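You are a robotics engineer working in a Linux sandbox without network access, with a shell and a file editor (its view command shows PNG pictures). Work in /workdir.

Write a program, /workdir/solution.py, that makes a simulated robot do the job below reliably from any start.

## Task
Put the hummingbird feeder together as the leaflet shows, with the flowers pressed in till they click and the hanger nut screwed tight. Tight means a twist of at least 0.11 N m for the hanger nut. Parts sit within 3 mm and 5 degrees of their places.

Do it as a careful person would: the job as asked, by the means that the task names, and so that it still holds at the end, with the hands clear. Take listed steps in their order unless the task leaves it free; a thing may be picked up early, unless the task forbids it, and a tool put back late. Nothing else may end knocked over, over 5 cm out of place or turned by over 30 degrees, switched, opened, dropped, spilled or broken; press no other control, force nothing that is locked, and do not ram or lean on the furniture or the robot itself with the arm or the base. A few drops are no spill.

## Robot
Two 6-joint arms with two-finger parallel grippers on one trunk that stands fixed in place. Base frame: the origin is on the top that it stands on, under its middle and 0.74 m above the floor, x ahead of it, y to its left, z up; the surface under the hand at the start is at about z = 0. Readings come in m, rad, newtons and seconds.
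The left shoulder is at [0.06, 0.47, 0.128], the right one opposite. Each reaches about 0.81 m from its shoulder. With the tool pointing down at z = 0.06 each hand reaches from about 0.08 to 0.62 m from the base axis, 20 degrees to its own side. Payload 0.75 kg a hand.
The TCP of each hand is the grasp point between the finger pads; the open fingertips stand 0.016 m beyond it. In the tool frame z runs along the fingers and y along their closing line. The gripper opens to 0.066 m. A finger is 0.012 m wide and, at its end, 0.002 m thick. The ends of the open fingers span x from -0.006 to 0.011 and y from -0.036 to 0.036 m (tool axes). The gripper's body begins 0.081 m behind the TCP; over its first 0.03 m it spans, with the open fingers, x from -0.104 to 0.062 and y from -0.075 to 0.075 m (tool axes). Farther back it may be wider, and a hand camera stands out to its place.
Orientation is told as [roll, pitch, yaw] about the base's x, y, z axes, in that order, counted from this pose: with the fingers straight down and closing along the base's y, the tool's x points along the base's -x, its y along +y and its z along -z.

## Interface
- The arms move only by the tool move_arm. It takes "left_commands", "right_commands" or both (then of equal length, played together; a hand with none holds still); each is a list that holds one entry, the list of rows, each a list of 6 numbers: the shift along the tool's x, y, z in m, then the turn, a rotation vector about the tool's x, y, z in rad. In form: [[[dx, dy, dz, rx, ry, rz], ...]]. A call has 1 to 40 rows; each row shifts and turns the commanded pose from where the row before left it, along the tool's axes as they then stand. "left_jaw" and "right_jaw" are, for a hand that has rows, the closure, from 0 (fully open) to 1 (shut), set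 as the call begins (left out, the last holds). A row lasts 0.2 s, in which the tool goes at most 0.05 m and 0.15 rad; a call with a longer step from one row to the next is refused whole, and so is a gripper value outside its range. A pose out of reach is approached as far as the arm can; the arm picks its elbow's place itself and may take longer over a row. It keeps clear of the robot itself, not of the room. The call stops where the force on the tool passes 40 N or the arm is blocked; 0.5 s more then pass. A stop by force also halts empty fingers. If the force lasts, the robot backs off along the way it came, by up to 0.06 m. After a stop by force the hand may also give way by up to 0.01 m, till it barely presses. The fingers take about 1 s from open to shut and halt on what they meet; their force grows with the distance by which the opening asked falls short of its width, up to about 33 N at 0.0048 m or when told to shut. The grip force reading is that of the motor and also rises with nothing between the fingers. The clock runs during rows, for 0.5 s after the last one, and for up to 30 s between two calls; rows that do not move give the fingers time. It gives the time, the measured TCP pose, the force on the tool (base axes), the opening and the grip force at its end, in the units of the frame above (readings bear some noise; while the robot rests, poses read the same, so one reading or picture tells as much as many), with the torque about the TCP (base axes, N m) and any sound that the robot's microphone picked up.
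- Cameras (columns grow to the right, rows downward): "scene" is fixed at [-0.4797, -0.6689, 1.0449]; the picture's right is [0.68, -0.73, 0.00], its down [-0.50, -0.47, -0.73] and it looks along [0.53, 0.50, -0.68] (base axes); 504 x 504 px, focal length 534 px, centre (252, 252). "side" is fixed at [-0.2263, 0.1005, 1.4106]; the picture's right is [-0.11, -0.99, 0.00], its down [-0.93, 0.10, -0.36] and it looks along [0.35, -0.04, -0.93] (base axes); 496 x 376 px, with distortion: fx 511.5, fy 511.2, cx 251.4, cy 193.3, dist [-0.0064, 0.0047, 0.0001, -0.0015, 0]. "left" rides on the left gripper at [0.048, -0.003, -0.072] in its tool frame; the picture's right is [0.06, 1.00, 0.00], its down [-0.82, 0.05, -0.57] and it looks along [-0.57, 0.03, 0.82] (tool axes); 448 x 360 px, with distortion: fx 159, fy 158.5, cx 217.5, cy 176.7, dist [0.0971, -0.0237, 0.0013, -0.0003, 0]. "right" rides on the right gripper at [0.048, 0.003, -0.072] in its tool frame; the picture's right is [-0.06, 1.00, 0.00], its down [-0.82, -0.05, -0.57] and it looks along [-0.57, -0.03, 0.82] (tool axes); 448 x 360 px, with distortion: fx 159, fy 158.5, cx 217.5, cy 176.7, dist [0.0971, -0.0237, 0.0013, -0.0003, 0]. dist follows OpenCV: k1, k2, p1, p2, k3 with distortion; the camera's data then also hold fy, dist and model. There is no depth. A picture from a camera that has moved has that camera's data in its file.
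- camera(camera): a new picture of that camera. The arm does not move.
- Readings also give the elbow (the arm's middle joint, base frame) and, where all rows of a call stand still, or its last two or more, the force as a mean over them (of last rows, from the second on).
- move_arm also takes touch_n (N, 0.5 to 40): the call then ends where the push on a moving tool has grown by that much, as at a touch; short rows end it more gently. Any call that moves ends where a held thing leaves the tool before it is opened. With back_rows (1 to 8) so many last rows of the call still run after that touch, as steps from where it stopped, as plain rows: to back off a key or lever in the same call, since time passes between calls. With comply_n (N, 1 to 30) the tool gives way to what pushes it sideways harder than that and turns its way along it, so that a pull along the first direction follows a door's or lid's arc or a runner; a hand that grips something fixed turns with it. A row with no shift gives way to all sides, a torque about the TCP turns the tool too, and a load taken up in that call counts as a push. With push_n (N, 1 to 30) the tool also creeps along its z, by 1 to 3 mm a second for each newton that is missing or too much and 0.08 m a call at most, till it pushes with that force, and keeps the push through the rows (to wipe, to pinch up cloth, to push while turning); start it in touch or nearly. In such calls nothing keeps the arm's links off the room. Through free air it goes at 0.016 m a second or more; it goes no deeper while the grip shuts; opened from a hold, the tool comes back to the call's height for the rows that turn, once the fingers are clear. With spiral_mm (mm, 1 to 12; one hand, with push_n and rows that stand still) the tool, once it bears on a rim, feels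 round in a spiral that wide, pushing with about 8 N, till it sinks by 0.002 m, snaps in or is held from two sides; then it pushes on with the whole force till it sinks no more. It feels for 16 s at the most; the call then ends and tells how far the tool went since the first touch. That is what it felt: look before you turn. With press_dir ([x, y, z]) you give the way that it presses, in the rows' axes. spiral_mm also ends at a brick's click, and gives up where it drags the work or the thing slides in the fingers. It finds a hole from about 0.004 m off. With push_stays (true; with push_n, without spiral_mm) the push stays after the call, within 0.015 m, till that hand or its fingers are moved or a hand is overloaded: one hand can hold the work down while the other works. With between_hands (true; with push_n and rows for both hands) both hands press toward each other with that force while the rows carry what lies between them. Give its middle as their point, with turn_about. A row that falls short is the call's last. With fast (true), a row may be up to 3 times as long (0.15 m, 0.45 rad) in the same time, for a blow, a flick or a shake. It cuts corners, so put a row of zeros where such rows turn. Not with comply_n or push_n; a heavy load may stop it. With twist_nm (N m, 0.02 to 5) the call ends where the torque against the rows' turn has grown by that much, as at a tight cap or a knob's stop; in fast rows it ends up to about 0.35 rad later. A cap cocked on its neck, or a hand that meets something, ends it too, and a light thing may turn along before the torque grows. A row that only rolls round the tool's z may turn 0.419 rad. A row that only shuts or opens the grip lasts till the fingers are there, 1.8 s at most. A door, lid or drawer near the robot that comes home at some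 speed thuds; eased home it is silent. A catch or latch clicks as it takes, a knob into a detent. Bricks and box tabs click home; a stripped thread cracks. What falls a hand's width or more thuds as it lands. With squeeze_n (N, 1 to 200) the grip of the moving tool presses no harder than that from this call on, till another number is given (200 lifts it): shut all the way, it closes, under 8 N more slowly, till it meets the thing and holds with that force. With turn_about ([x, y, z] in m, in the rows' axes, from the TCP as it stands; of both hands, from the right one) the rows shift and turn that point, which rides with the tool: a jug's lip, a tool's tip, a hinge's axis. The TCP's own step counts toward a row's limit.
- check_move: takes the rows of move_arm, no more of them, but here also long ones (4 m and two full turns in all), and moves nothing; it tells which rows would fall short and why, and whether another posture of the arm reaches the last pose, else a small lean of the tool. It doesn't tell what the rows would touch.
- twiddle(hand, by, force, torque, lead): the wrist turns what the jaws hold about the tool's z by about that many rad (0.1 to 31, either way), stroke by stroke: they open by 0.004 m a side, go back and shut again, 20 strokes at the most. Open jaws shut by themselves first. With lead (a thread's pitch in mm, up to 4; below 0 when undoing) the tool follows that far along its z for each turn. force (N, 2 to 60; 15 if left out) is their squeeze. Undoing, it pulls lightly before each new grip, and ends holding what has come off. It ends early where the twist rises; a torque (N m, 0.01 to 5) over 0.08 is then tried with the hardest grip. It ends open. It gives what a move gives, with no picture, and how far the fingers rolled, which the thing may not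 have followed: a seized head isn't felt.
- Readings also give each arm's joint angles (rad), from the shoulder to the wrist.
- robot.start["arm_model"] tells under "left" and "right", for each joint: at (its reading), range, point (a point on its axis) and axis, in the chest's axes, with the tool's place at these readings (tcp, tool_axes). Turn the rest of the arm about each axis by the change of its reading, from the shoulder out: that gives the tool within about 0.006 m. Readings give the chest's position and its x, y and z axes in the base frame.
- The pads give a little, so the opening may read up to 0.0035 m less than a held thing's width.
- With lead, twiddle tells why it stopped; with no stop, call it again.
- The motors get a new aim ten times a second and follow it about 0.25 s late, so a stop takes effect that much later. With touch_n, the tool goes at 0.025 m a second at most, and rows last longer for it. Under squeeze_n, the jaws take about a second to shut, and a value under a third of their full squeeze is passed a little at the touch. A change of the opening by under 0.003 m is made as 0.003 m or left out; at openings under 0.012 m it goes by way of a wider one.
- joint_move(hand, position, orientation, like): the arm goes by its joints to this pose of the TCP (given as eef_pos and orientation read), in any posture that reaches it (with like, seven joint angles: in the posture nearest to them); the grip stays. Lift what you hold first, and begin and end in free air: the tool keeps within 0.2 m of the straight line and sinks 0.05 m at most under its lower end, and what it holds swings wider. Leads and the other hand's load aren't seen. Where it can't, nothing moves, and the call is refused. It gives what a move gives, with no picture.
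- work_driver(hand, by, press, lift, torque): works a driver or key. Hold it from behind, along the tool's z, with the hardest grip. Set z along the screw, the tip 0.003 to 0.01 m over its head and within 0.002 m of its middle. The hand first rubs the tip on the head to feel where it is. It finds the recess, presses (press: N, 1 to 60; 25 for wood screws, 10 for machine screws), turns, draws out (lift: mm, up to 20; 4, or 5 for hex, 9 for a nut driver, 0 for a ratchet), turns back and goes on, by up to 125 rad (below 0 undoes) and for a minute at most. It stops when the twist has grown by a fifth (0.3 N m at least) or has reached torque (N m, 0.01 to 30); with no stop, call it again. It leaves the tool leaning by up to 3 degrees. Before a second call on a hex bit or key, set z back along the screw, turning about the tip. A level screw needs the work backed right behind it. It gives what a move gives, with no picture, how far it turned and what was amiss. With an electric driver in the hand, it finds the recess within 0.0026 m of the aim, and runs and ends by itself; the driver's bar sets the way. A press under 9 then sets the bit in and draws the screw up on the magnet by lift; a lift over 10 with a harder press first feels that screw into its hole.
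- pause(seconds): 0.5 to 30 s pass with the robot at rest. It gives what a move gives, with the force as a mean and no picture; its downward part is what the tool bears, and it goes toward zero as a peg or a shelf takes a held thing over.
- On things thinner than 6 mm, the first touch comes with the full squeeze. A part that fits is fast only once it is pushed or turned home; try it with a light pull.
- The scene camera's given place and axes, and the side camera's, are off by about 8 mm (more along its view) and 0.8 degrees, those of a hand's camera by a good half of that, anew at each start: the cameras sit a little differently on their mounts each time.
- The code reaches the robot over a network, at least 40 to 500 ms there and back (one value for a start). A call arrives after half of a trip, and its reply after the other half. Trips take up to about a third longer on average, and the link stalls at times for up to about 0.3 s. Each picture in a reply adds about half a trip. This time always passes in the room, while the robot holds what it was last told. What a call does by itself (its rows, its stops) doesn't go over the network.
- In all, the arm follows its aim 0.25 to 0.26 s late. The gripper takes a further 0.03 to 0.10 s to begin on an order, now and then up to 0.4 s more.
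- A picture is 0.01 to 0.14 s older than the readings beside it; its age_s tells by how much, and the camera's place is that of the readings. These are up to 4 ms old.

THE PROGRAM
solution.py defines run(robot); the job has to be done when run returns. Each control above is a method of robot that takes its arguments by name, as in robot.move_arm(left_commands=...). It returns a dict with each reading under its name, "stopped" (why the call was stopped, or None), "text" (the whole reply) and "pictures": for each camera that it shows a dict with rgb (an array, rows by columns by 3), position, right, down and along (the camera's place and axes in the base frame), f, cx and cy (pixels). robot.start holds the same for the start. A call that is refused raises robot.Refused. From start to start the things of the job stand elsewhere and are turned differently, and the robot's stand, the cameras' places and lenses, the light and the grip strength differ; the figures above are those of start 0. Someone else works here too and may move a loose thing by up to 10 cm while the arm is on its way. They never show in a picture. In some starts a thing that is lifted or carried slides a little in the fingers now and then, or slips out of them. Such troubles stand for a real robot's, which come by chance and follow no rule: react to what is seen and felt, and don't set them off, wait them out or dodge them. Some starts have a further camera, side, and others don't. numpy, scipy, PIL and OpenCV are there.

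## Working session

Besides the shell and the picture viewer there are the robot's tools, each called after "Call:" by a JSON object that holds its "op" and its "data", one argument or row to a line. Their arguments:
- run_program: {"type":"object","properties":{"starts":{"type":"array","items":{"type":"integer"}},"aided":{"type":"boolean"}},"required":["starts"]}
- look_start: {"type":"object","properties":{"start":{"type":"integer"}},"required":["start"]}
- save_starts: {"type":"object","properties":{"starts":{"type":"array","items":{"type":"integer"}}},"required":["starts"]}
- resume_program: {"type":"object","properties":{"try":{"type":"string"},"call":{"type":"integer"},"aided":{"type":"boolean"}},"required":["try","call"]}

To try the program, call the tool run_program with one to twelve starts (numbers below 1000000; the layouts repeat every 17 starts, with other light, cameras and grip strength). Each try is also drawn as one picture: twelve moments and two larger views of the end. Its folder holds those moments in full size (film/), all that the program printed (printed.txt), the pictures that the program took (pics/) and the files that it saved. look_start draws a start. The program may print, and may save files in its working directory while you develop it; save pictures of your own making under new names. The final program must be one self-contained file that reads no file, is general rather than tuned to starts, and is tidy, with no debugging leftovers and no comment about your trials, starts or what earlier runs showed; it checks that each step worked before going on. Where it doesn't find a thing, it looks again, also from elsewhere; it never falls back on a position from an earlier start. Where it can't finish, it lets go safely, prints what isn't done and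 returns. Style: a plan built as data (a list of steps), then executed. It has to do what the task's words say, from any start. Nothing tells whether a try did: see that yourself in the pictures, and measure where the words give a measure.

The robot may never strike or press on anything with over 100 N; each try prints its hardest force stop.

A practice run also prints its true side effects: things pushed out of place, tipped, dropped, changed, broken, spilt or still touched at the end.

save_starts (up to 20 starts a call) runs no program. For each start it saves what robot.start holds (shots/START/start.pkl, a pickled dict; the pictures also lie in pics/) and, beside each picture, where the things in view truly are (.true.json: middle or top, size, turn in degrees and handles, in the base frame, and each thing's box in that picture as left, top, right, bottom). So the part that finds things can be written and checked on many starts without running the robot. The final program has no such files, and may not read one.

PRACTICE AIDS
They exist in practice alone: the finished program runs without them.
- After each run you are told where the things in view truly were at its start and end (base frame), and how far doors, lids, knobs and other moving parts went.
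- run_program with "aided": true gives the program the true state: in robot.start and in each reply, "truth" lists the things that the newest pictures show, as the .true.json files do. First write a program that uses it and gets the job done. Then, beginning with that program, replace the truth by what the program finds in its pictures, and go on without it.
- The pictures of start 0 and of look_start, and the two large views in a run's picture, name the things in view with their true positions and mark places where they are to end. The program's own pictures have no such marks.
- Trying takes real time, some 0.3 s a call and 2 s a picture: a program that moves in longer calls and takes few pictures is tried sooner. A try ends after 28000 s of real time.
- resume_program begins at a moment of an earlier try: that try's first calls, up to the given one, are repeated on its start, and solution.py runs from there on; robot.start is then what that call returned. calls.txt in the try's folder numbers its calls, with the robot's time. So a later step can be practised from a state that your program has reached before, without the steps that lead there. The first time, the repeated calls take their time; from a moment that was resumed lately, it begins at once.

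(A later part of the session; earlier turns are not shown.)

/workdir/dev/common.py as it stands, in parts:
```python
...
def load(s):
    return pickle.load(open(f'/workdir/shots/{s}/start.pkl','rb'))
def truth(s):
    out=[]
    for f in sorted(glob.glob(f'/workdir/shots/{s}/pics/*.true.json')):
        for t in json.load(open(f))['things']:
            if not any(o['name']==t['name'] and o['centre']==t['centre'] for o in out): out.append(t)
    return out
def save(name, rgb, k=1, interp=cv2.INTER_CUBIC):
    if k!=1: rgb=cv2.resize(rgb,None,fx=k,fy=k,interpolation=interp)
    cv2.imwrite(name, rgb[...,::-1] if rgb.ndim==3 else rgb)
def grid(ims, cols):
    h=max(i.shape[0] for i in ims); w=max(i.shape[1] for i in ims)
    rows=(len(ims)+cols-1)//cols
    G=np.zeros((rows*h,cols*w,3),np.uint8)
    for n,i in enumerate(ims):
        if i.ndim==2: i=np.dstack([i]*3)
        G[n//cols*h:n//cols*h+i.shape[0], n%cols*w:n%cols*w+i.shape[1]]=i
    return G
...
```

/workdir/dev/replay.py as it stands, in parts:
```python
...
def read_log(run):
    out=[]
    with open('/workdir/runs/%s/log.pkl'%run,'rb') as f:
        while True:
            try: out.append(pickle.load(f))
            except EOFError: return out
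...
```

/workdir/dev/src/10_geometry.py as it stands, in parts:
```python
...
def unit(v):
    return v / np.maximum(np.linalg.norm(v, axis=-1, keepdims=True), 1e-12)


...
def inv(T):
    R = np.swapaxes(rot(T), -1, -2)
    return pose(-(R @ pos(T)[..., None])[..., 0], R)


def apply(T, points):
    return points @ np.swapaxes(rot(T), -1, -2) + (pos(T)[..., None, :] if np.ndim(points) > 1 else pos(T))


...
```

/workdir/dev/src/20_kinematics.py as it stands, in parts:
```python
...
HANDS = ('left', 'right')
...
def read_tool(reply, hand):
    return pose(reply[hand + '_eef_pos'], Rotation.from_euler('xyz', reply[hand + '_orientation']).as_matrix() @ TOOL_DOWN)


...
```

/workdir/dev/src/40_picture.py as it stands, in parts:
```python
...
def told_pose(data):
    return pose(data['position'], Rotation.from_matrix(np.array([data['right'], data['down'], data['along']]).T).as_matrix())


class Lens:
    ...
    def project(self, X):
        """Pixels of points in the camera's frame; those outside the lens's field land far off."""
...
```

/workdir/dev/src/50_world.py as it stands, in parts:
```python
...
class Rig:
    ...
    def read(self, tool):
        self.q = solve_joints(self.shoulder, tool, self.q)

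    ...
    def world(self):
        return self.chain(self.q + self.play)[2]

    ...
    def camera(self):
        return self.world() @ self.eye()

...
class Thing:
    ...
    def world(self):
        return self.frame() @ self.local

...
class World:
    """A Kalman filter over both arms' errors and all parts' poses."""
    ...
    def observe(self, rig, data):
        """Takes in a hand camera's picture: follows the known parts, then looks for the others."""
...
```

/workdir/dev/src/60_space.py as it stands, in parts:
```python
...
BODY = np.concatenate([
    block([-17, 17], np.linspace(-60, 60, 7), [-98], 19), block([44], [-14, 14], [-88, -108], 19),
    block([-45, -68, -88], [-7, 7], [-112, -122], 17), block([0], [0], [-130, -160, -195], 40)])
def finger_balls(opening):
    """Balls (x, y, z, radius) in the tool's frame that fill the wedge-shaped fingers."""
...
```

```bash
cd /workdir/dev/src; cat 60*.py 70*.py 75*.py; cd ..; cat rec.py viz.py replay.py lib.py common.py exp/e1.py
```

```text
# ---------------------------------------------------------------- free space

PAD_X, TIP_Z, FULL_OPENING = 0.004, 0.016, 0.066
FAR = 0.06


def block(xs, ys, zs, radius):
    return np.array([(*at, radius) for at in product(xs, ys, zs)]) * MM


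BODY = np.concatenate([
    block([-17, 17], np.linspace(-60, 60, 7), [-98], 19), block([44], [-14, 14], [-88, -108], 19),
    block([-45, -68, -88], [-7, 7], [-112, -122], 17), block([0], [0], [-130, -160, -195], 40)])


def finger_balls(opening):
    """Balls (x, y, z, radius) in the tool's frame that fill the wedge-shaped fingers."""
    balls = []
    for z in (14.5, 10, 5, -1, -8, -16, -25, -36, -48, -61, -73):
        back = 16 - z
        r = 1 + 0.135 * back
        balls += [(x, side * (opening / 2 / MM + r), z, r) for side in (-1, 1)
                  for x in np.linspace(-2 - 0.17 * back + r, 10 + 0.24 * back - r, 3)]
    return np.array(balls) * MM


def link_balls(points):
    """Balls along the upper arm and the forearm, in the base frame."""
    share = np.linspace(0, 1, 9)[:, None]
    shoulder, elbow, wrist = (points[..., k:k + 1, :] for k in (1, 2, 3))
    return np.concatenate([shoulder + share * (elbow - shoulder), elbow + share * (wrist - elbow)], -2), np.repeat([0.06, 0.04], 9)


def filling(shape):
    """Small balls that fill a part."""
    step = 0.011
    X = np.array(list(product(*[np.arange(-7, 8) * step] * 2, np.arange(0.004, shape.height, step))))
    X = np.r_[X[shape.distance(X) < 0.004], shape.hull[::2]]
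    return np.c_[X, np.maximum(-shape.distance(X), 0) - np.maximum(shape.distance(X), 0)]


class Fixture:
    """A box or a wedge that stands on the table and is to be left alone; its front leans back by the given angle."""

    def __init__(self, T, depth, width, height, lean=0.0):
        self.T, self.half, self.lean = T, np.array([depth, width, height]) / 2, lean

    def distance(self, P):
        X = apply(inv(self.T), P)
        out = np.abs(X - self.half * UP) - self.half
        front = X[..., 2] * np.sin(self.lean) - (X[..., 0] + self.half[0]) * np.cos(self.lean)
        return np.maximum(np.linalg.norm(np.maximum(out, 0), axis=-1) + np.minimum(out.max(-1), 0), front)

    def outline(self):
        X = np.array(list(product(*[np.linspace(-1, 1, 5)] * 2, [0, 1, 2]))) * self.half
        return apply(self.T, np.c_[np.maximum(X[:, 0], X[:, 2] * np.tan(self.lean) - self.half[0]), X[:, 1:]])


class Space:
    """What one arm has to keep clear of."""

    def __init__(self, world, rig, without=(), other_arm=True):
        self.rig, self.fixtures = rig, list(world.fixtures.values())
        self.bases = [r.shoulder for r in world.rigs.values()]
        self.things = [(t.shape, t.world()) for t in world.known() if t.holder is not rig and t not in without]
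        other = next(r for r in world.rigs.values() if r is not rig)
        points, _, T = other.chain(other.q)
        hand = np.r_[BODY, finger_balls(other.opening)]
        links, radii = link_balls(points)
        self.other = np.c_[np.r_[links, apply(T, hand[:, :3])], np.r_[radii, hand[:, 3]] + 0.012][:None if other_arm else 9]

    def gap(self, P, table=True):
        """Distance of points from the nearest obstacle, up to FAR."""
        flat = P.reshape(-1, 3)
        gap = np.minimum(flat[:, 2] if table else 1.0, np.minimum(0.76 - flat[:, 0], FAR + 0.06))
        for centre, radius, top in [(np.zeros(3), 0.06, 0.2)] + [(base, 0.105, 0.03) for base in self.bases]:
            gap = np.minimum(gap, np.maximum(np.hypot(*(flat - centre).T[:2]) - radius, flat[:, 2] - top))
        for fixture in self.fixtures:
            gap = np.minimum(gap, fixture.distance(flat))
        for shape, T in self.things:
            near = np.nonzero(((flat - apply(T, shape.middle)) ** 2).sum(1) < (shape.size + GRID_REACH) ** 2)[0]
            gap[near] = np.minimum(gap[near], shape.distance(apply(inv(T), flat[near])))
        low, high = self.other[:, :3].min(0) - 0.13, self.other[:, :3].max(0) + 0.13
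        near = np.nonzero(((flat > low) & (flat < high)).all(1))[0]
        if len(near):
            gap[near] = np.minimum(gap[near], (cdist(flat[near], self.other[:, :3]) - self.other[:, 3]).min(1))
        return gap.reshape(P.shape[:-1])

    def room(self, T, balls, table=True):
        """The least gap around some balls that ride on these poses."""
        return np.minimum((self.gap(apply(T, balls[:, :3]), table) - balls[:, 3]).min(-1), FAR)

    def arm_room(self, q):
        """The least gap around the arm and the gripper's body, the arm's own upper part included."""
        points, _, T = self.rig.chain(q)
        links, radii = link_balls(points)
        own = np.linalg.norm(apply(T, np.r_[BODY[::3, :3], [[0, 0, 0]]])[..., None, :] - links[..., None, :7, :], axis=-1) - 0.075
        return np.minimum.reduce([self.room(T, BODY), (self.gap(links[..., 6:, :]) - radii[6:]).min(-1), own.min((-1, -2))])

    def clearance(self, q, balls):
        """The least gap at these joint angles; balls are the fingers and the load."""
        return np.minimum(self.arm_room(q), self.room(self.rig.chain(q)[2], balls))


def in_range(q, margin=0.0):
    return ((q > JOINT_LOW + margin) & (q < JOINT_HIGH - margin)).all(-1)


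def between(a, b, step):
    return np.linspace(a, b, int(np.abs((b - a) * JOINT_LEVERS).sum() / step) + 2)


def find_route(space, start, goal, balls):
    """Joint angles to pass through from start to goal: a shortest path whose legs are checked only when tried."""
    ends = np.array([start, goal])
    margin = min(0.022, space.clearance(ends, balls).min() - 0.002)
    rng = np.random.default_rng(0)
    for scatter, count in ((0, 0), (0.25, 60), (0.7, 250)):
        tools = space.rig.chain(between(start, goal, 0.25))[2]
        raised = [space.rig.joints_for(shifted(tools, UP * lift - np.r_[(pos(tools[0]) - space.rig.shoulder)[:2], 0] * back))
                  for lift in (0.04, 0.09, 0.16, 0.24) for back in (0, 0.25)]
        nodes = np.concatenate(raised)
        nodes[:, [3, 5]] = np.tile(between(start, goal, 0.25)[:, [3, 5]], (len(raised), 1))
        nodes = np.r_[nodes, nodes[rng.integers(len(nodes), size=count)] + rng.normal(0, scatter, (count, 6))]
        nodes = nodes[in_range(nodes)]
        nodes = np.r_[ends, nodes[space.clearance(nodes, balls) > 0.028]] if len(nodes) else ends
        cost, checked = cdist(nodes * JOINT_LEVERS, nodes * JOINT_LEVERS) + 0.03, set()
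        for _ in range(250):
            length, before = dijkstra(cost, indices=1, return_predecessors=True)
            if np.isinf(length[0]):
                break
            path = [0]
            while path[-1] != 1:
                path.append(before[path[-1]])
            for a, b in zip(path, path[1:]):
                if (a, b) not in checked:
                    leg = between(nodes[a], nodes[b], 0.02)
                    from_ends = cdist(leg * JOINT_LEVERS, ends * JOINT_LEVERS).min(1)
                    if (space.clearance(leg, balls) < np.minimum(margin + 0.12 * from_ends, 0.024)).any():
                        cost[a, b] = cost[b, a] = np.inf
                        break
                    checked.add((a, b))
            else:
                return nodes[path]
    return None


# ---------------------------------------------------------------- moving an arm

class Setback(Exception):
    """A step didn't work out and may be tried again."""


class Arm:
    """Steers one arm in its joints, each of which trails its aim by a friction lag that is learnt on the way."""

    def __init__(self, robot, world, hand):
        self.robot, self.world, self.hand, self.rig = robot, world, hand, world.rigs[hand]
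        self.reply, self.aim, self.synced = robot.start, self.rig.q.copy(), False
        self.way, self.slack = np.zeros(6), np.array([7.0, 10, 7, 4, 5, 7]) * 1e-3
        self.sounds = ''

    @property
    def q(self):
        return self.rig.q

    @property
    def tool(self):
        return self.rig.world()

    @property
    def load(self):
        return next((thing for thing in self.world.known() if thing.holder is self.rig), None)

    def reading(self, name):
        return self.reply[f'{self.hand}_{name}']

    def take(self, reply):
        self.reply, self.rig.play = reply, np.zeros(6)
        self.rig.read(read_tool(reply, self.hand))
        self.rig.opening = self.reading('grip_width')
        self.sounds += ' '.join(line for line in reply['text'].lower().splitlines() if 'sound' in line or 'hear' in line)
        if reply['stopped'] or 'out of reach' in reply['text']:
            self.aim, self.way, self.synced = self.q.copy(), np.zeros(6), False
        return not reply['stopped']

    def send(self, aims, jaw=None, **options):
        """Commands the poses of these joint angles, a row each; false if the robot stopped on the way."""
        for first in range(0, len(aims), 40):
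            part = aims[first:first + 40]
            T = linkage(self.rig.shoulder, np.r_[[self.aim], part])[2]
            steps = inv(T[:-1]) @ T[1:]
            options[self.hand + '_commands'] = [np.c_[pos(steps), log_rot(rot(steps))].tolist()]
            if jaw is not None:
                options[self.hand + '_jaw'] = float(np.clip(jaw, 0, 1))
            self.aim = part[-1].copy()
            if not self.take(self.robot.move_arm(**options)):
                return False
        return True

    def wait(self, rows=1, **options):
        return self.send(np.tile(self.aim, (rows, 1)), **options)

    def sync(self):
        """Makes the commanded pose known again after a stop, by commanding the present pose outright."""
        q = self.q.copy()
        T = linkage(self.rig.shoulder, q)[2]
        try:
            reply = self.robot.joint_move(hand=self.hand, position=pos(T).tolist(), like=np.insert(q * mirror(self.hand), 2, 0).tolist(),
                                          orientation=Rotation.from_matrix(rot(T) @ TOOL_DOWN).as_euler('xyz').tolist())
        except self.robot.Refused:
            return
        self.aim, self.way, self.synced = q, np.zeros(6), True
        self.take(reply)

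    def steer(self, targets, lead=1.0, **options):
        """Leads the joints through these angles, with each aim ahead by the lag for the way that the joint turns."""
        start, lag, way = self.q.copy(), self.aim - self.q, self.way.copy()
        aims, turned_at, before = [], start.copy(), self.way.copy()
        ahead = np.r_[targets[1:], targets[-1:]]
        for target, later in zip(targets, ahead):
            moving = np.abs(later - turned_at) > 0.0012
            new_way = np.where(moving, np.sign(later - turned_at), way)
            lag = lag + (new_way - way) * self.slack * lead
            way, turned_at = new_way, np.where(moving, later, turned_at)
            aims.append(target + lag)
        old_lag = self.aim - start
        done = self.send(subdivide(self.rig.shoulder, self.aim, np.array(aims)), **options)
        if done:
            moved = (self.q - start) * way > 0.0015
            reversed_ = moved & (way * before < 0) & (np.abs(self.q - start).max() < 0.1)
            seen = np.clip((self.aim - self.q - old_lag) * way / 2, 0.001, 0.03)
            self.slack = np.where(reversed_, 0.8 * self.slack + 0.2 * seen, self.slack)
            self.way = way
        return done

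    def miss(self, goal, point=np.zeros(3)):
        """How far a point of the tool, and the tool's axes, are from where a goal pose has them."""
        return apply(goal, point) - apply(self.tool, point), np.linalg.norm(log_rot(rot(goal) @ rot(self.tool).T))

    def settle(self, goal, within=MM, point=np.zeros(3), tries=8):
        """Corrects in small steps till a point of the tool is in its place."""
        for _ in range(tries):
            off, turned = self.miss(goal, point)
            if np.linalg.norm(off * [1, 1, 0.6]) < within and turned < 0.012 + 5 * within:
                return True
            if not self.steer(self.rig.joints_for(goal, self.q)[None], lead=0.7):
                raise Setback('the arm met something')
        return False

    def line(self, goal, step=0.012, **options):
        """Moves the tool straight to a pose, a step a row."""
        T = self.tool
        spin = log_rot(rot(goal) @ rot(T).T)
        count = int(max(np.linalg.norm(pos(goal) - pos(T)) / step, np.linalg.norm(spin) / 0.1)) + 1
        share = np.arange(1, count + 1)[:, None] / count
        targets = self.rig.joints_for(pose(pos(T) + share * (pos(goal) - pos(T)), exp_rot(share * spin) @ rot(T)), self.q)
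        return self.steer(targets, **options)

    def balls(self):
        """The fingers and their load."""
        balls, load = finger_balls(self.rig.opening), self.load
        if load is None:
            return balls
        inside = filling(load.shape)
        return np.r_[balls, np.c_[apply(load.local, inside[:, :3]), inside[:, 3]]]

    def travel(self, q, **options):
        """Goes round all obstacles to these joint angles."""
        if not self.synced:
            self.sync()
        route = find_route(Space(self.world, self.rig), self.q, q, self.balls())
        if route is None:
            raise Setback(f'the {self.hand} arm has no free way')
        pace = 0.035 if self.load else 0.05
        for a, b in zip(route, route[1:]):
            count = int(max(np.linalg.norm((b - a) * JOINT_LEVERS) / pace, np.abs(b - a).max() / 0.14)) + 2
            share = np.sin(np.arange(1, count + 1) / count * np.pi / 2)[:, None]
            share = (share + np.arange(1, count + 1)[:, None] / count) / 2
            if not self.steer(np.r_[a + share * (b - a), [b]], **options):
                raise Setback(f'the {self.hand} arm was stopped on its way')

    def snap(self):
        """A picture from the hand's camera, once the arm is at rest."""
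        self.wait()
        data = self.robot.camera(camera=self.hand)['pictures'][self.hand]
        self.rig.note_mount(read_tool(self.reply, self.hand), told_pose(data))
        return data

    def look(self):
        return self.world.observe(self.rig, self.snap())


def subdivide(shoulder, first, aims):
    """Puts in rows wherever a step would be longer than the robot takes."""
    aims = np.r_[[first], aims]
    T = linkage(shoulder, aims)[2]
    steps = inv(T[:-1]) @ T[1:]
    counts = 1 + np.maximum(np.linalg.norm(pos(steps), axis=1) / 0.046, np.linalg.norm(log_rot(rot(steps)), axis=1) / 0.138).astype(int)
    return np.concatenate([np.linspace(a, b, count + 1)[1:] for a, b, count in zip(aims, aims[1:], counts)])


# ---------------------------------------------------------------- looking round

# Poses of the right hand (x, y, z in m; yaw, pitch, roll in degrees), mirrored for the left.
SURVEY = [(0.30, -0.10, 0.27, 25, 0, 0), (0.24, -0.13, 0.26, 150, 10, 15), (0.20, -0.30, 0.24, 175, 20, -20),
          (0.27, -0.43, 0.24, 95, 20, 25), (0.40, -0.40, 0.25, 15, 0, -20), (0.42, -0.27, 0.27, -60, 25, 20),
          (0.30, -0.22, 0.25, -95, 30, 0), (0.33, -0.24, 0.25, 40, -10, 20)]
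PARKED = np.array([-0.25, -0.75, 1.9, 0.0, 1.5, 0.0])


def survey_joints(rig):
    side = 1 if rig.hand == 'right' else -1
    x, y, z, yaw, pitch, roll = np.array(SURVEY).T
    return solve_joints(rig.shoulder, pose(np.c_[x, side * y, z], turn(2, side * yaw * DEG) @ turn(0, side * roll * DEG) @ tool_axes(0, pitch * DEG)))


import pickle, time, traceback, base64, zlib, io
np.set_printoptions(precision=4, suppress=True, linewidth=220)
class Recorder:
    def __init__(s, robot):
        s.robot, s.start, s.Refused, s.n = robot, robot.start, robot.Refused, 0
        s.file = None if getattr(robot, 'replay', False) else open('log.pkl', 'wb'); s.log(('start', {}, robot.start)); s.truth = robot.start.get('truth'); s.last = robot.start
    def log(s, item):
        if s.file: pickle.dump(item, s.file); s.file.flush()
    def __getattr__(s, name):
        def call(**kw):
            try: r = getattr(s.robot, name)(**kw)
            except s.Refused as e:
                print('REFUSED', name, e); s.log((name, kw, str(e))); raise
            s.n += 1; s.log((name, kw, r))
            if name == 'camera': s.truth = r.get('truth')
            else: s.last = r
            odd = [l for l in r['text'].splitlines() if not l.startswith(('time', 'left_', 'right_', 'chest', 'left joints allow', 'right joints allow'))]
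            if name != 'camera' and (odd or r['stopped']): print('   #%d t=%s %s %s %s' % (s.n, r.get('time'), name, r['stopped'], odd))
            return r
        return call
class Pk(pickle.Pickler):
    def persistent_id(s, o):
        if isinstance(o, Shape): return next(k for k, v in SHAPES.items() if v is o)
        if isinstance(o, (Match, Picture)): return 'none'
        if isinstance(o, Recorder): return 'robot'
        if isinstance(o, np.ndarray) and o.size > 20000: return 'none'
        if isinstance(o, type) and o.__name__ in ('World','Rig','Thing','Lens','Fixture','Arm','Job','Grasp'): return 'class:' + o.__name__
def freeze(state):
    f = io.BytesIO(); Pk(f).dump(state); return zlib.compress(f.getvalue())
def thaw(blob, robot):
    u = pickle.Unpickler(io.BytesIO(zlib.decompress(blob)))
    u.persistent_load = lambda k: None if k == 'none' else robot if k == 'robot' else globals()[k[6:]] if k.startswith('class:') else SHAPES[k]
    state = u.load()
    for rig in state.world.rigs.values(): rig.lens.grid = rig.lens.rays(np.dstack(np.meshgrid(*(np.arange(0, n, 4) for n in rig.lens.size))))
    return state
def checkpoint(robot, state, name):
    print('CHECKPOINT', name, 'call', robot.n, 't', robot.last.get('time'))
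    if robot.file: open('cp_%s.bin' % name, 'wb').write(freeze(state))
def draw(W,rig,pic,k=2,only=None,box=None):
    im=cv2.resize(pic.rgb.astype(np.uint8),None,fx=k,fy=k,interpolation=cv2.INTER_CUBIC)
    cs,_=cv2.findContours(cv2.resize(pic.blocked.astype(np.uint8),None,fx=k,fy=k,interpolation=0),cv2.RETR_LIST,cv2.CHAIN_APPROX_NONE); cv2.drawContours(im,cs,-1,(90,90,200),1)
    for t in W.known():
        if only and t.kind not in only: continue
        T=inv(rig.camera())@t.world()
        if apply(T,t.shape.middle)[2]<0.01: continue
        m=Match(pic,t.shape,T,np.zeros((6,6)),W.in_front(rig,t))
        if not m.lay_out(): continue
        m.measure(2)
        for v,kd,o,c in zip(m.uv,m.kind,m.offset,m.clear):
            ok=c>.25 and abs(o)<1
            cv2.circle(im,(int(((v[0]+.5)*k-.5)*16),int(((v[1]+.5)*k-.5)*16)),14,((0,255,0) if kd<=1 else (0,255,255)) if ok else (255,0,255) if kd<=1 else (128,128,128),-1,cv2.LINE_AA,4)
        u=m.uv.min(0)*k; cv2.putText(im,'%s %.2f%s'%(t.kind,m.support,'' if t.match else ' X'),(int(u[0]),int(u[1])-3),0,.4,(255,255,255),1,cv2.LINE_AA)
    return im
NAME={'feeder basin':'basin','feeder cover':'cover','nectar tube':'tube','tube stopper':'stopper','rain shade':'shade','ant moat':'moat','feeding flower':'flower','hanger nut':'nut'}
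def compare(W,tr):
    out=[]
    for t in W.known():
        c=[o for o in tr if NAME.get(o['name'])==t.kind]
        if not c: continue
        p=apply(t.world(),UP*t.shape.height/2); o=min(c,key=lambda o:np.linalg.norm(p-o['centre']))
        out.append('%s%s %s tilt %.0f/%d n%d%s'%(t.kind,'' if t.holder is None else '*',np.round((p-o['centre'])*1e3,1),angle_between(axis_of(t.world()),UP)/DEG,o['tilt'],t.sightings,' MISS' if t.misses else ''))
    return '; '.join(out)
import pickle
def read_log(run):
    out=[]
    with open('/workdir/runs/%s/log.pkl'%run,'rb') as f:
        while True:
            try: out.append(pickle.load(f))
            except EOFError: return out
class Replay:
    replay=True
    class Refused(Exception): pass
    def __init__(s,run): s.L=read_log(run); s.start=s.L[0][2]; s.i=0
    def __getattr__(s,name):
        def call(**kw):
            s.i+=1
            if s.i>=len(s.L): raise SystemExit('log ends')
            n,k,r=s.L[s.i]
            if n!=name: raise SystemExit('diverged at %d: %s vs %s'%(s.i,name,n))
            if isinstance(r,str): raise s.Refused(r)
            return r
        return call
import glob as _g
for _f in sorted(_g.glob('/workdir/dev/src/*.py')): exec(compile(open(_f).read(),_f,'exec'))
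import pickle, json, glob, numpy as np, cv2
def load(s):
    return pickle.load(open(f'/workdir/shots/{s}/start.pkl','rb'))
def truth(s):
    out=[]
    for f in sorted(glob.glob(f'/workdir/shots/{s}/pics/*.true.json')):
        for t in json.load(open(f))['things']:
            if not any(o['name']==t['name'] and o['centre']==t['centre'] for o in out): out.append(t)
    return out
def save(name, rgb, k=1, interp=cv2.INTER_CUBIC):
    if k!=1: rgb=cv2.resize(rgb,None,fx=k,fy=k,interpolation=interp)
    cv2.imwrite(name, rgb[...,::-1] if rgb.ndim==3 else rgb)
def grid(ims, cols):
    h=max(i.shape[0] for i in ims); w=max(i.shape[1] for i in ims)
    rows=(len(ims)+cols-1)//cols
    G=np.zeros((rows*h,cols*w,3),np.uint8)
    for n,i in enumerate(ims):
        if i.ndim==2: i=np.dstack([i]*3)
        G[n//cols*h:n//cols*h+i.shape[0], n%cols*w:n%cols*w+i.shape[1]]=i
    return G
from scipy.spatial.transform import Rotation as Rot
np.set_printoptions(precision=4,suppress=True,linewidth=200)
def shots(run):
    """list of (tag, hand, picture, last readings)"""
    L=pickle.load(open(f'/workdir/runs/{run}/log.pkl','rb')); out=[]; last=None
    for l in L:
        if l[0]=='cmd': continue
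        if isinstance(l[2],str) and l[2]=='camera':
            for c,p in l[4]['pictures'].items(): out.append((l[0],c,p,last))
        else: last=l[4]
    return out
def Kd(p): return np.array([[p['f'],0,p['cx']],[0,p.get('fy',p['f']),p['cy']],[0,0,1]]), np.array(p.get('dist',np.zeros(5)),float)
def camR(p):
    U,_,V=np.linalg.svd(np.array([p['right'],p['down'],p['along']]).T); return U@V
def run(robot):
    robot = Recorder(robot); W = World(robot.start); A = {h: Arm(robot, W, h) for h in HANDS}
    for h in HANDS: W.observe(W.rigs[h], robot.start['pictures'][h])
    for h in HANDS:
        a = A[h]; a.line(shifted(a.tool, np.array([-0.03, 0, max(0.28 - pos(a.tool)[2], 0.01)])), 0.03); print(h, 'lag', (a.aim - a.q) * 1e3)
        a.sync(); print(h, 'sync lag', (a.aim - a.q) * 1e3, a.reply['time']); a.wait(2); print((a.aim - a.q) * 1e3)
    for h in HANDS: A[h].travel(PARKED * mirror(h))
    for h in HANDS:
        a = A[h]
        for q in survey_joints(a.rig):
            a.steer(between(a.q, q, 0.06)); print(h, 'err', (q - a.q) * 1e3, 'lag', (a.aim - a.q) * 1e3, a.reply['time']); a.look()
        a.steer(between(a.q, PARKED * mirror(h), 0.06))
    print(compare(W, robot.truth))
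    if abs(robot.start['left_eef_pos'][0] - 0.3556) > 0.001: return
    L, R = A['left'], A['right']
    T = pose([0.27, -0.12, 0.3], tool_axes(1.2, -0.9)); R.travel(R.rig.joints_for(T)); R.settle(T)
    G = pose([0.27, 0.1, 0.3], tool_axes(-1.2, -0.9)); L.travel(L.rig.joints_for(G)); L.settle(G)
    for roll in (-1.6, 0, 1.5, 2.7):
        q = R.q.copy(); q[5] = roll; R.steer(between(R.q, q, 0.02)); L.snap(); R.snap()
    for k in range(3):
        for i in range(3):
            d = L.snap(); print(L.reading('eef_pos'), L.reading('orientation'), L.reading('joint angles'), pos(told_pose(d) @ inv(L.rig.mount)))
        G = shifted(G, np.array([0.004, 0.01, -0.01]))
        for i in range(8):
            L.steer(L.rig.joints_for(G, L.q)[None], lead=0.7); print('settle', L.miss(G)[0] * 1e3, (L.rig.joints_for(G, L.q) - L.q) * 1e3, L.slack * 1e3)
```

View /workdir/start0/pics/000_scene.png

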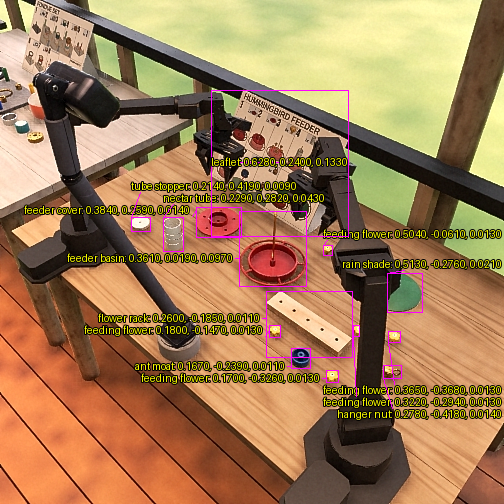

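```bash
cd /workdir; ls runs runs/006_start0 runs/006_start0/pics | head -80; cat runs/006_start0/printed.txt | tail -40; cat dev/t5.py; cd dev; python3 -c "
from common import *
for t in truth(0): print(t)
"
```

```text
runs:
002_start0
003_start0
004_start0
006_start0
006_start1
006_start11
006_start6

runs/006_start0:
calls.txt
film
film.png
pics
printed.txt
solution.py

runs/006_start0/pics:
000_left.json
000_left.png
000_right.json
000_right.png
000_scene.json
000_scene.png
000_side.json
000_side.png
014_left.json
014_left.png
018_left.json
018_left.png
022_left.json
022_left.png
026_left.json
026_left.png
030_left.json
030_left.png
033_left.json
033_left.png
037_left.json
037_left.png
041_left.json
041_left.png
046_right.json
046_right.png
050_right.json
050_right.png
054_right.json
054_right.png
058_right.json
058_right.png
062_right.json
062_right.png
065_right.json
065_right.png
069_right.json
069_right.png
073_right.json
073_right.png
094_left.json
094_left.png
096_right.json
096_right.png
100_left.json
100_left.png
102_right.json
102_right.png
105_left.json
105_left.png
108_right.json
108_right.png
111_left.json
111_left.png
113_right.json
113_right.png
115_left.json
115_left.png
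117_left.json
117_left.png
120_left.json
120_left.png
right err [ 8.6527 16.6075  5.26    2.5497  3.0065 -1.2348] lag [ 1.791  -7.8469  0.6115  1.2304 -8.647  -5.2747] 85.8
right err [-14.7153 -20.1805   4.1145   0.0187   0.7173 -12.3226] lag [ -5.8805  -3.486  -14.3074  -3.12     6.4448   6.482 ] 91.3
right err [ 2.5142  0.719  -3.3856 -2.6445 -1.8518  6.6676] lag [ -3.345   -5.3067 -14.0395  -5.1226  -6.9788  13.1436] 96.3
right err [-6.012   2.5086 -7.8871  5.9321  3.9202 -5.9646] lag [ -9.9258  -4.6269 -19.5569  11.6163  -3.2063   5.8074] 101.2
right err [ 6.9983  7.424   4.0335 -2.3236 -4.4209  6.649 ] lag [ 11.4718 -17.7757   0.2129   0.5137  -9.5636  11.1193] 105.1
right err [-3.7296 -9.7891 -3.0622  0.0528 -0.9961 -0.7357] lag [ -6.6749  -6.6931 -16.7417   3.6302  -1.5157  -6.6066] 110.8
basin [1.9 2.7 0.2] tilt 0/0 n16; cover [ 1.4  2.5 -0.5] tilt 0/0 n10; shade [ 3.4  2.9 -1. ] tilt 0/0 n7; stopper [ 0.1  1.9 -0.5] tilt 0/0 n4; moat [-8.4  4.1 10.9] tilt 90/0 n1; tube [ 1.3  4.5 -0.4] tilt 0/0 n1; nut [ 4.2  1.2 -1.1] tilt 93/90 n4; flower [ 3.8  2.5 -0.8] tilt 1/0 n7; flower [ 4.3  2.  -0.8] tilt 0/0 n3; flower [ 2.3  2.7 -0.8] tilt 0/0 n2; flower [ 2.9  2.  -0.7] tilt 1/0 n5; flower [ 3.2  1.6 -0.7] tilt 0/0 n4
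[0.2681, 0.094, 0.3002] [0.124, -0.895, -1.33] [1.005, -0.279, 0.0, 1.878, 0.211, 0.66, -0.372] [0.2681 0.0944 0.3001]
[0.2681, 0.094, 0.3003] [0.124, -0.895, -1.33] [1.005, -0.279, 0.0, 1.878, 0.211, 0.66, -0.372] [0.2682 0.0942 0.3004]
[0.2681, 0.0941, 0.3004] [0.124, -0.895, -1.33] [1.005, -0.279, 0.0, 1.878, 0.211, 0.66, -0.372] [0.2682 0.0943 0.3005]
settle [0.1335 0.7654 3.149 ] [ 1.0886 -3.861  -5.5948  3.6256  5.9989 -8.025 ] [6.0648 9.0338 5.7761 2.959  2.8521 5.5652]
settle [ 1.0712 -0.8539  3.7327] [ 0.122  -0.8109 -6.408   1.0661 -3.8837 -2.6726] [6.0648 9.0338 5.7761 2.8881 2.4817 5.4986]
settle [-2.5528 -1.574   0.7065] [ -2.5705   0.0294  -1.0278 -15.7338   2.3808  16.1252] [6.0648 9.0338 5.7761 2.8881 2.1854 5.4986]
settle [ 0.6715  0.7836 -1.4955] [ 0.4162  1.1642  0.6995  8.4625  2.5175 -9.4441] [5.6593 9.0338 5.7761 2.5104 2.1854 4.5988]
settle [ 1.2521  0.4297 -1.6085] [ 0.6312  1.4294  3.061   6.7521 -4.4762 -6.148 ] [5.6593 9.0338 5.7761 3.035  2.1854 4.9377]
settle [-0.6167  1.1057 -1.3949] [  4.7006  -1.5308   4.1531 -14.0134   4.864   14.335 ] [5.6593 8.3387 5.7761 3.035  1.9483 4.9377]
settle [1.2426 0.4944 0.503 ] [ 4.3258 -0.2052 -0.1053 -5.0997 -1.204   7.604 ] [5.6593 8.3387 5.7761 3.3629 1.7586 5.4018]
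settle [0.2195 0.1178 0.6859] [-1.7787 -1.2692 -0.3556  7.7793 -2.1091 -4.1491] [5.6593 8.3387 5.7761 3.3629 1.7586 5.4018]
[0.2707, 0.1041, 0.2852] [0.118, -0.883, -1.33] [0.974, -0.295, 0.0, 1.936, 0.262, 0.639, -0.438] [0.2709 0.1045 0.2855]
[0.2707, 0.1042, 0.2852] [0.119, -0.883, -1.328] [0.974, -0.295, 0.0, 1.936, 0.262, 0.639, -0.438] [0.2709 0.1045 0.2855]
[0.2708, 0.1042, 0.2852] [0.119, -0.883, -1.328] [0.974, -0.295, 0.0, 1.936, 0.262, 0.639, -0.438] [0.2709 0.1045 0.2855]
settle [-1.2368  0.7888  0.2028] [-2.7863 -5.7965  5.669   3.8996 -3.8086 -5.5683] [5.6593 8.3387 5.7761 3.3629 1.7586 5.4018]
settle [-0.0118 -0.9248 -0.4057] [-0.3468  3.5194 -2.421  -3.2287  1.3228  3.7577] [5.3544 8.3387 5.7761 2.8903 1.7586 4.702 ]
settle [ 1.3201  0.1111 -0.9601] [ -1.1496   3.7285  -3.4269  15.7396   1.872  -20.6443] [5.3544 8.3387 5.7761 2.5123 1.7586 3.9616]
settle [ 0.177  -1.0157 -0.2362] [-1.0848  4.0408 -3.7675  0.6455  1.6913 -4.4203] [5.3544 8.3387 5.7761 2.4261 1.7586 4.1659]
settle [-0.8509 -0.6445  1.5007] [-1.1586 -0.4693 -3.6856 -3.4125  3.5985  3.3491] [5.3544 8.3387 5.7761 2.4261 1.7586 4.1659]
settle [0.6872 0.1391 2.0796] [-0.8046 -2.8619 -1.2097  6.2246 -4.6361 -1.5652] [5.3544 8.3387 5.7761 2.1409 1.7586 3.7594]
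settle [ 0.1306 -0.2755  0.7385] [-0.7158 -1.4682  1.6924 -1.269  -6.0959 -0.3669] [5.3544 8.3387 5.7761 1.9127 1.7586 3.7594]
settle [-0.9495  0.2534 -0.5235] [-0.8479 -1.4913  2.2742 -1.5156  1.3456  0.7299] [5.3544 8.3387 5.7761 1.9127 1.7586 3.7594]
[0.2755, 0.1139, 0.2763] [0.124, -0.883, -1.333] [0.941, -0.311, 0.0, 1.981, 0.314, 0.62, -0.51] [0.2757 0.1141 0.2762]
[0.2755, 0.1139, 0.2763] [0.124, -0.883, -1.333] [0.941, -0.311, 0.0, 1.981, 0.314, 0.62, -0.51] [0.2756 0.1141 0.2764]
[0.2754, 0.1139, 0.2764] [0.124, -0.885, -1.335] [0.941, -0.311, 0.0, 1.981, 0.316, 0.618, -0.51] [0.2756 0.114  0.2764]
settle [-0.6252  0.907  -1.4355] [  4.2778  -0.6688   3.5766 -12.2842   5.3338  16.5279] [5.4609 8.3387 5.7761 1.9127 1.7586 5.1867]
settle [ 0.4403 -0.5724 -0.7082] [-1.5389  2.2848  0.4494  2.8483 -4.2693 -8.4892] [5.4609 8.3387 5.7761 1.9127 1.6069 5.1867]
settle [-0.7649  0.1326 -1.0453] [-0.6669  1.1046 -0.6724  1.9222  6.1048 -1.0856] [5.4609 8.3387 5.7761 1.9127 1.4855 4.984 ]
settle [ 0.6716 -0.4357  2.1325] [  6.8842   0.0344  -2.6032 -23.7428   1.1382  25.6748] [5.4609 8.3387 5.7761 1.9127 1.5102 4.984 ]
settle [1.1947 0.2425 1.2503] [-0.0068 -0.8774 -1.9802  8.1865 -3.2093 -8.8875] [5.1326 8.3387 5.7761 1.7301 1.5102 4.1872]
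settle [-1.8151 -0.5519 -1.0909] [-11.3957  -2.5432   4.6445  22.1185  -8.199  -19.5358] [5.1326 8.3387 5.7761 1.7301 1.5102 4.1872]
settle [-1.1532  0.9111 -1.1902] [ 1.6086 -1.943   3.4556 -5.6309  5.4014  4.6639] [4.6638 8.3387 5.7761 1.7301 1.5102 4.1872]
settle [ 0.8558 -0.8583  0.5241] [ 2.9792  5.9657 -8.94   -4.1592  9.4951  5.2884] [4.6638 8.3387 5.7761 1.7301 1.5102 4.1872]
from common import *
exec(open('lib.py').read())
L=pickle.load(open('/workdir/runs/004_start0/log.pkl','rb'))
C=[l for l in L if l[0]=='cmd' and l[1]=='right']
sh=np.array([.06,-.47,.128]); rows=[]
for c in C:
    r=c[4]; q=c[3]
    if q is None: continue
    pts,ax,T=linkage(sh,q); F=np.array(r['right_force']); M=np.array(r['right_ft_torque'])
    tau=np.array([np.cross(pos(T)-p,F)@a+M@a for p,a in zip(pts,ax)]); rows.append(np.r_[c[2]-q,tau])
R=np.array(rows); A=R[:103]
for j in range(6):
    k=np.polyfit(A[:,j],A[:,6+j],1); print(j,'K',k,'res',(A[:,6+j]-np.polyval(k,A[:,j])).std(), 'lag sd',A[:,j].std())
    seq=A[1+j*17:1+j*17+17]; print('  lag',' '.join('%6.1f'%(v*1e3) for v in seq[:,j])); print('  tau',' '.join('%6.2f'%v for v in seq[:,6+j]))
print([k for k in C[5][4]])
{'name': 'feeder basin', 'centre': [0.361, 0.019, 0.097], 'size': [0.185, 0.186, 0.195], 'yaw': -89.0, 'tilt': 0, 'foot_top_z': [0.0, 0.195], 'box': [-20, 12, 155, 150]}
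{'name': 'feeder cover', 'centre': [0.384, 0.259, 0.014], 'size': [0.138, 0.138, 0.027], 'yaw': -126.0, 'tilt': 0, 'foot_top_z': [0.0, 0.027], 'box': [202, 83, 286, 167]}
{'name': 'nectar tube', 'centre': [0.229, 0.282, 0.043], 'size': [0.05, 0.05, 0.085], 'yaw': -33.0, 'tilt': 0, 'foot_top_z': [0.0, 0.085], 'box': [263, -11, 331, 28]}
{'name': 'tube stopper', 'centre': [0.214, 0.419, 0.009], 'size': [0.054, 0.054, 0.017], 'yaw': 100.0, 'tilt': 0, 'foot_top_z': [0.0, 0.017], 'box': [386, -11, 446, 22]}
{'name': 'rain shade', 'centre': [0.513, -0.276, 0.021], 'size': [0.15, 0.15, 0.041], 'yaw': 132.0, 'tilt': 0, 'foot_top_z': [0.0, 0.041], 'box': [-20, 147, -2, 168]}
{'name': 'ant moat', 'centre': [0.167, -0.239, 0.011], 'size': [0.044, 0.044, 0.022], 'yaw': 109.0, 'tilt': 0, 'foot_top_z': [0.0, 0.022]}
{'name': 'feeding flower', 'centre': [0.18, -0.147, 0.013], 'size': [0.027, 0.026, 0.025], 'yaw': 135.0, 'tilt': 0, 'foot_top_z': [0.0, 0.025]}
{'name': 'feeding flower', 'centre': [0.17, -0.326, 0.013], 'size': [0.027, 0.026, 0.025], 'yaw': -78.0, 'tilt': 0, 'foot_top_z': [0.0, 0.025]}
{'name': 'feeding flower', 'centre': [0.365, -0.368, 0.013], 'size': [0.027, 0.026, 0.025], 'yaw': -115.0, 'tilt': 0, 'foot_top_z': [0.0, 0.025]}
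{'name': 'feeding flower', 'centre': [0.504, -0.061, 0.013], 'size': [0.027, 0.026, 0.025], 'yaw': -59.0, 'tilt': 0, 'foot_top_z': [0.0, 0.025]}
{'name': 'feeding flower', 'centre': [0.322, -0.294, 0.013], 'size': [0.027, 0.026, 0.025], 'yaw': -163.0, 'tilt': 0, 'foot_top_z': [0.0, 0.025]}
{'name': 'hanger nut', 'centre': [0.278, -0.418, 0.014], 'size': [0.028, 0.028, 0.037], 'yaw': -64.0, 'tilt': 90, 'foot_top_z': [0.0, 0.028]}
{'name': 'flower rack', 'centre': [0.26, -0.185, 0.011], 'size': [0.226, 0.056, 0.022], 'yaw': -90.0, 'tilt': 0, 'foot_top_z': [0.0, 0.022], 'box': [-18, -10, 9, 27]}
{'name': 'leaflet', 'centre': [0.628, 0.24, 0.133], 'size': [0.42, 0.193, 0.265], 'yaw': -93.0, 'tilt': 0, 'foot_top_z': [0.0, 0.265], 'box': [43, 186, 356, 367]}
```

```bash
cd /workdir/dev; ls -la ../runs/006_start0/ ; ls ../runs/006_start0/*.pkl ../runs/006_start0/*/*.pkl; cat > t6.py <<'EOF'
from common import *
exec(open('lib.py').read()); exec(open('viz.py').read())
from replay import *
L=read_log('006_start0')
W=World(L[0][2]); last=None; ims=[]
for i,(n,k,r) in enumerate(L):
    if n in('move_arm','joint_move'): last=r
    if n=='camera':
        h=k['camera']; d=r['pictures'][h]; rig=W.rigs[h]
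        for hh in HANDS: W.rigs[hh].read(read_tool(last,hh))
        if i<80: W.observe(rig,d)
        elif h=='left' and len(ims)<4:
            rig.read(told_pose(d)@inv(rig.mount))
            T=inv(rig.camera())@W.rigs['right'].world()
            k_=3; im=cv2.resize(np.clip((d['rgb']/255.)**0.5*255,0,255).astype(np.uint8),None,fx=k_,fy=k_,interpolation=cv2.INTER_CUBIC)
            B=np.r_[BODY,finger_balls(0.066)]
            mask=np.zeros(im.shape[:2],np.uint8)
            sph=unit(np.random.randn(200,3))
            for b in B:
                uv=rig.lens.project(apply(T,b[:3]+sph*b[3]))
                cv2.fillConvexPoly(mask,cv2.convexHull(np.int32((uv+.5)*k_)),1)
            cs,_=cv2.findContours(mask,cv2.RETR_LIST,cv2.CHAIN_APPROX_NONE); cv2.drawContours(im,cs,-1,(0,255,0),1)
            ys,xs=np.nonzero(mask); cx,cy=int(xs.mean()),int(ys.mean())
            ims.append(im[max(cy-220,0):cy+220,max(cx-260,0):cx+260])
save('g1.png',grid(ims,2))
EOF
time python3 t6.py
```

```text
total 1448
drwxr-xr-x 4 agent agent    4096 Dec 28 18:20 .
drwxr-xr-x 9 agent agent    4096 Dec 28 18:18 ..
-rw-r--r-- 1 agent agent    2590 Jan  1  1970 calls.txt
drwxr-xr-x 2 agent agent    4096 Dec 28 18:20 film
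-rw-r--r-- 1 agent agent 1380577 Jan  1  1970 film.png
drwxr-xr-x 2 agent agent    4096 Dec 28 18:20 pics
-rw-r--r-- 1 agent agent    6970 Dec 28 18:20 printed.txt
-rw-r--r-- 1 agent agent   66570 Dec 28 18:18 solution.pyls: cannot access '../runs/006_start0/*.pkl': No such file or directory
ls: cannot access '../runs/006_start0/*/*.pkl': No such file or directory
Traceback (most recent call last):
  File "/workdir/dev/t6.py", line 4, in <module>
    L=read_log('006_start0')
  File "/workdir/dev/replay.py", line 4, in read_log
    with open('/workdir/runs/%s/log.pkl'%run,'rb') as f:
         ~~~~^^^^^^^^^^^^^^^^^^^^^^^^^^^^^^^^^^^^^
FileNotFoundError: [Errno 2] No such file or directory: '/workdir/runs/006_start0/log.pkl'

real	0m0.533s
user	0m0.675s
sys	0m0.065s
```

```bash
cd /workdir; ls -la runs/*/ | grep -v '^total' | head -70; cat runs/006_start0/calls.txt | tail -5; cat runs/006_start0/pics/094_left.json
```

```text
runs/002_start0/:
drwxr-xr-x 4 agent agent    4096 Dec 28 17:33 .
drwxr-xr-x 9 agent agent    4096 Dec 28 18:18 ..
-rw-r--r-- 1 agent agent     272 Jan  1  1970 calls.txt
drwxr-xr-x 2 agent agent    4096 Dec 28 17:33 film
-rw-r--r-- 1 agent agent 1021195 Jan  1  1970 film.png
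-rw-r--r-- 1 agent agent 2959996 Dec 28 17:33 log.pkl
drwxr-xr-x 2 agent agent    4096 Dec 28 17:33 pics
-rw-r--r-- 1 agent agent    5755 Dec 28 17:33 printed.txt
-rw-r--r-- 1 agent agent    2609 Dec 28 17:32 solution.py

runs/003_start0/:
drwxr-xr-x 4 agent agent     4096 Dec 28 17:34 .
drwxr-xr-x 9 agent agent     4096 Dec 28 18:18 ..
-rw-r--r-- 1 agent agent     1438 Jan  1  1970 calls.txt
drwxr-xr-x 2 agent agent     4096 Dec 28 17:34 film
-rw-r--r-- 1 agent agent  1274046 Jan  1  1970 film.png
-rw-r--r-- 1 agent agent 15283579 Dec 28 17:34 log.pkl
drwxr-xr-x 2 agent agent     4096 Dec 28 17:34 pics
-rw-r--r-- 1 agent agent     4729 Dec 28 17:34 printed.txt
-rw-r--r-- 1 agent agent     3783 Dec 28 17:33 solution.py

runs/004_start0/:
drwxr-xr-x 4 agent agent     4096 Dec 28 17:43 .
drwxr-xr-x 9 agent agent     4096 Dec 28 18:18 ..
-rw-r--r-- 1 agent agent     8132 Jan  1  1970 calls.txt
drwxr-xr-x 2 agent agent     4096 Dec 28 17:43 film
-rw-r--r-- 1 agent agent  1299227 Jan  1  1970 film.png
-rw-r--r-- 1 agent agent 39323773 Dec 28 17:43 log.pkl
drwxr-xr-x 2 agent agent     4096 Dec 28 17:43 pics
-rw-r--r-- 1 agent agent    20406 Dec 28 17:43 printed.txt
-rw-r--r-- 1 agent agent     6784 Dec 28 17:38 solution.py

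runs/006_start0/:
drwxr-xr-x 4 agent agent    4096 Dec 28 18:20 .
drwxr-xr-x 9 agent agent    4096 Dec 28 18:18 ..
-rw-r--r-- 1 agent agent    2590 Jan  1  1970 calls.txt
drwxr-xr-x 2 agent agent    4096 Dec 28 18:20 film
-rw-r--r-- 1 agent agent 1380577 Jan  1  1970 film.png
drwxr-xr-x 2 agent agent    4096 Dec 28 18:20 pics
-rw-r--r-- 1 agent agent    6970 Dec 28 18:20 printed.txt
-rw-r--r-- 1 agent agent   66570 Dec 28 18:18 solution.py

runs/006_start1/:
drwxr-xr-x 4 agent agent    4096 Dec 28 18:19 .
drwxr-xr-x 9 agent agent    4096 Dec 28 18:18 ..
-rw-r--r-- 1 agent agent    1069 Jan  1  1970 calls.txt
drwxr-xr-x 2 agent agent    4096 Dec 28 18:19 film
-rw-r--r-- 1 agent agent 1345107 Jan  1  1970 film.png
drwxr-xr-x 2 agent agent    4096 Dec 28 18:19 pics
-rw-r--r-- 1 agent agent    2784 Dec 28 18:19 printed.txt
-rw-r--r-- 1 agent agent   66570 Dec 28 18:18 solution.py

runs/006_start11/:
drwxr-xr-x 4 agent agent    4096 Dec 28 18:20 .
drwxr-xr-x 9 agent agent    4096 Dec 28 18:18 ..
-rw-r--r-- 1 agent agent    1075 Jan  1  1970 calls.txt
drwxr-xr-x 2 agent agent    4096 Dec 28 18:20 film
-rw-r--r-- 1 agent agent 1257091 Jan  1  1970 film.png
drwxr-xr-x 2 agent agent    4096 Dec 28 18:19 pics
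-rw-r--r-- 1 agent agent    2831 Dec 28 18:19 printed.txt
-rw-r--r-- 1 agent agent   66570 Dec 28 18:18 solution.py

runs/006_start6/:
drwxr-xr-x 4 agent agent    4096 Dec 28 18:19 .
drwxr-xr-x 9 agent agent    4096 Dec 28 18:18 ..
-rw-r--r-- 1 agent agent    1075 Jan  1  1970 calls.txt
drwxr-xr-x 2 agent agent    4096 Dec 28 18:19 film
-rw-r--r-- 1 agent agent 1281171 Jan  1  1970 film.png
drwxr-xr-x 2 agent agent    4096 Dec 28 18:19 pics
130 180.7 s move_arm
131 181.5 s move_arm
132 182.2 s move_arm
133 183.0 s move_arm
134 183.8 s move_arm
{"position": [0.2363, 0.1736, 0.3043], "right": [0.9306, 0.3648, 0.0279], "down": [-0.0024, -0.0702, 0.9975], "along": [0.3658, -0.9285, -0.0645], "f": 159.0, "cx": 217.5, "cy": 176.7, "fy": 158.5, "dist": [0.0971, -0.0237, 0.0013, -0.0003, 0], "model": "radial", "age_s": 0.019}
```

```bash
cd /workdir/dev; sed -i "s/s.file = None if getattr(robot, 'replay', False) else/s.file = None if type(robot).__name__ == 'Replay' else/" rec.py
cat >> common.py <<'EOF'
def pics(run):
    out=[]
    for f in sorted(glob.glob(f'/workdir/runs/{run}/pics/*.png')):
        b=f.split('/')[-1][:-4]
        if b.count('_')!=1: continue
        n,c=b.split('_')
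        if c not in('left','right'): continue
        d=json.load(open(f[:-4]+'.json')); d['rgb']=cv2.imread(f)[...,::-1].copy(); out.append((int(n),c,d))
    return out
EOF
cat > t6.py <<'EOF'
from common import *
exec(open('lib.py').read()); exec(open('viz.py').read())
W=World(load(0)); ims=[]
P=pics('006_start0')
for i,(n,h,d) in enumerate(P):
    rig=W.rigs[h]
    if n<80: W.observe(rig,d)
    elif h=='left' and len(ims)<4:
        rig.read(told_pose(d)@inv(rig.mount)); R=W.rigs['right']; R.read(told_pose(P[i+1][2])@inv(R.mount))
        T=inv(rig.camera())@R.world()
        k_=3; im=cv2.resize(np.clip((d['rgb']/255.)**0.5*255,0,255).astype(np.uint8),None,fx=k_,fy=k_,interpolation=cv2.INTER_CUBIC)
        B=np.r_[BODY,finger_balls(0.066)]
        mask=np.zeros(im.shape[:2],np.uint8)
        sph=unit(np.random.randn(200,3))
        for b in B:
            uv=rig.lens.project(apply(T,b[:3]+sph*b[3]))
            cv2.fillConvexPoly(mask,cv2.convexHull(np.int32((uv+.5)*k_)),1)
        cs,_=cv2.findContours(mask,cv2.RETR_LIST,cv2.CHAIN_APPROX_NONE); cv2.drawContours(im,cs,-1,(0,255,0),1)
        ys,xs=np.nonzero(mask); cx,cy=int(xs.mean()),int(ys.mean())
        ims.append(im[max(cy-220,0):cy+220,max(cx-260,0):cx+260])
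save('g1.png',grid(ims,2))
EOF
time python3 t6.py
```

```text
real	0m6.372s
user	0m6.477s
sys	0m0.112s
```

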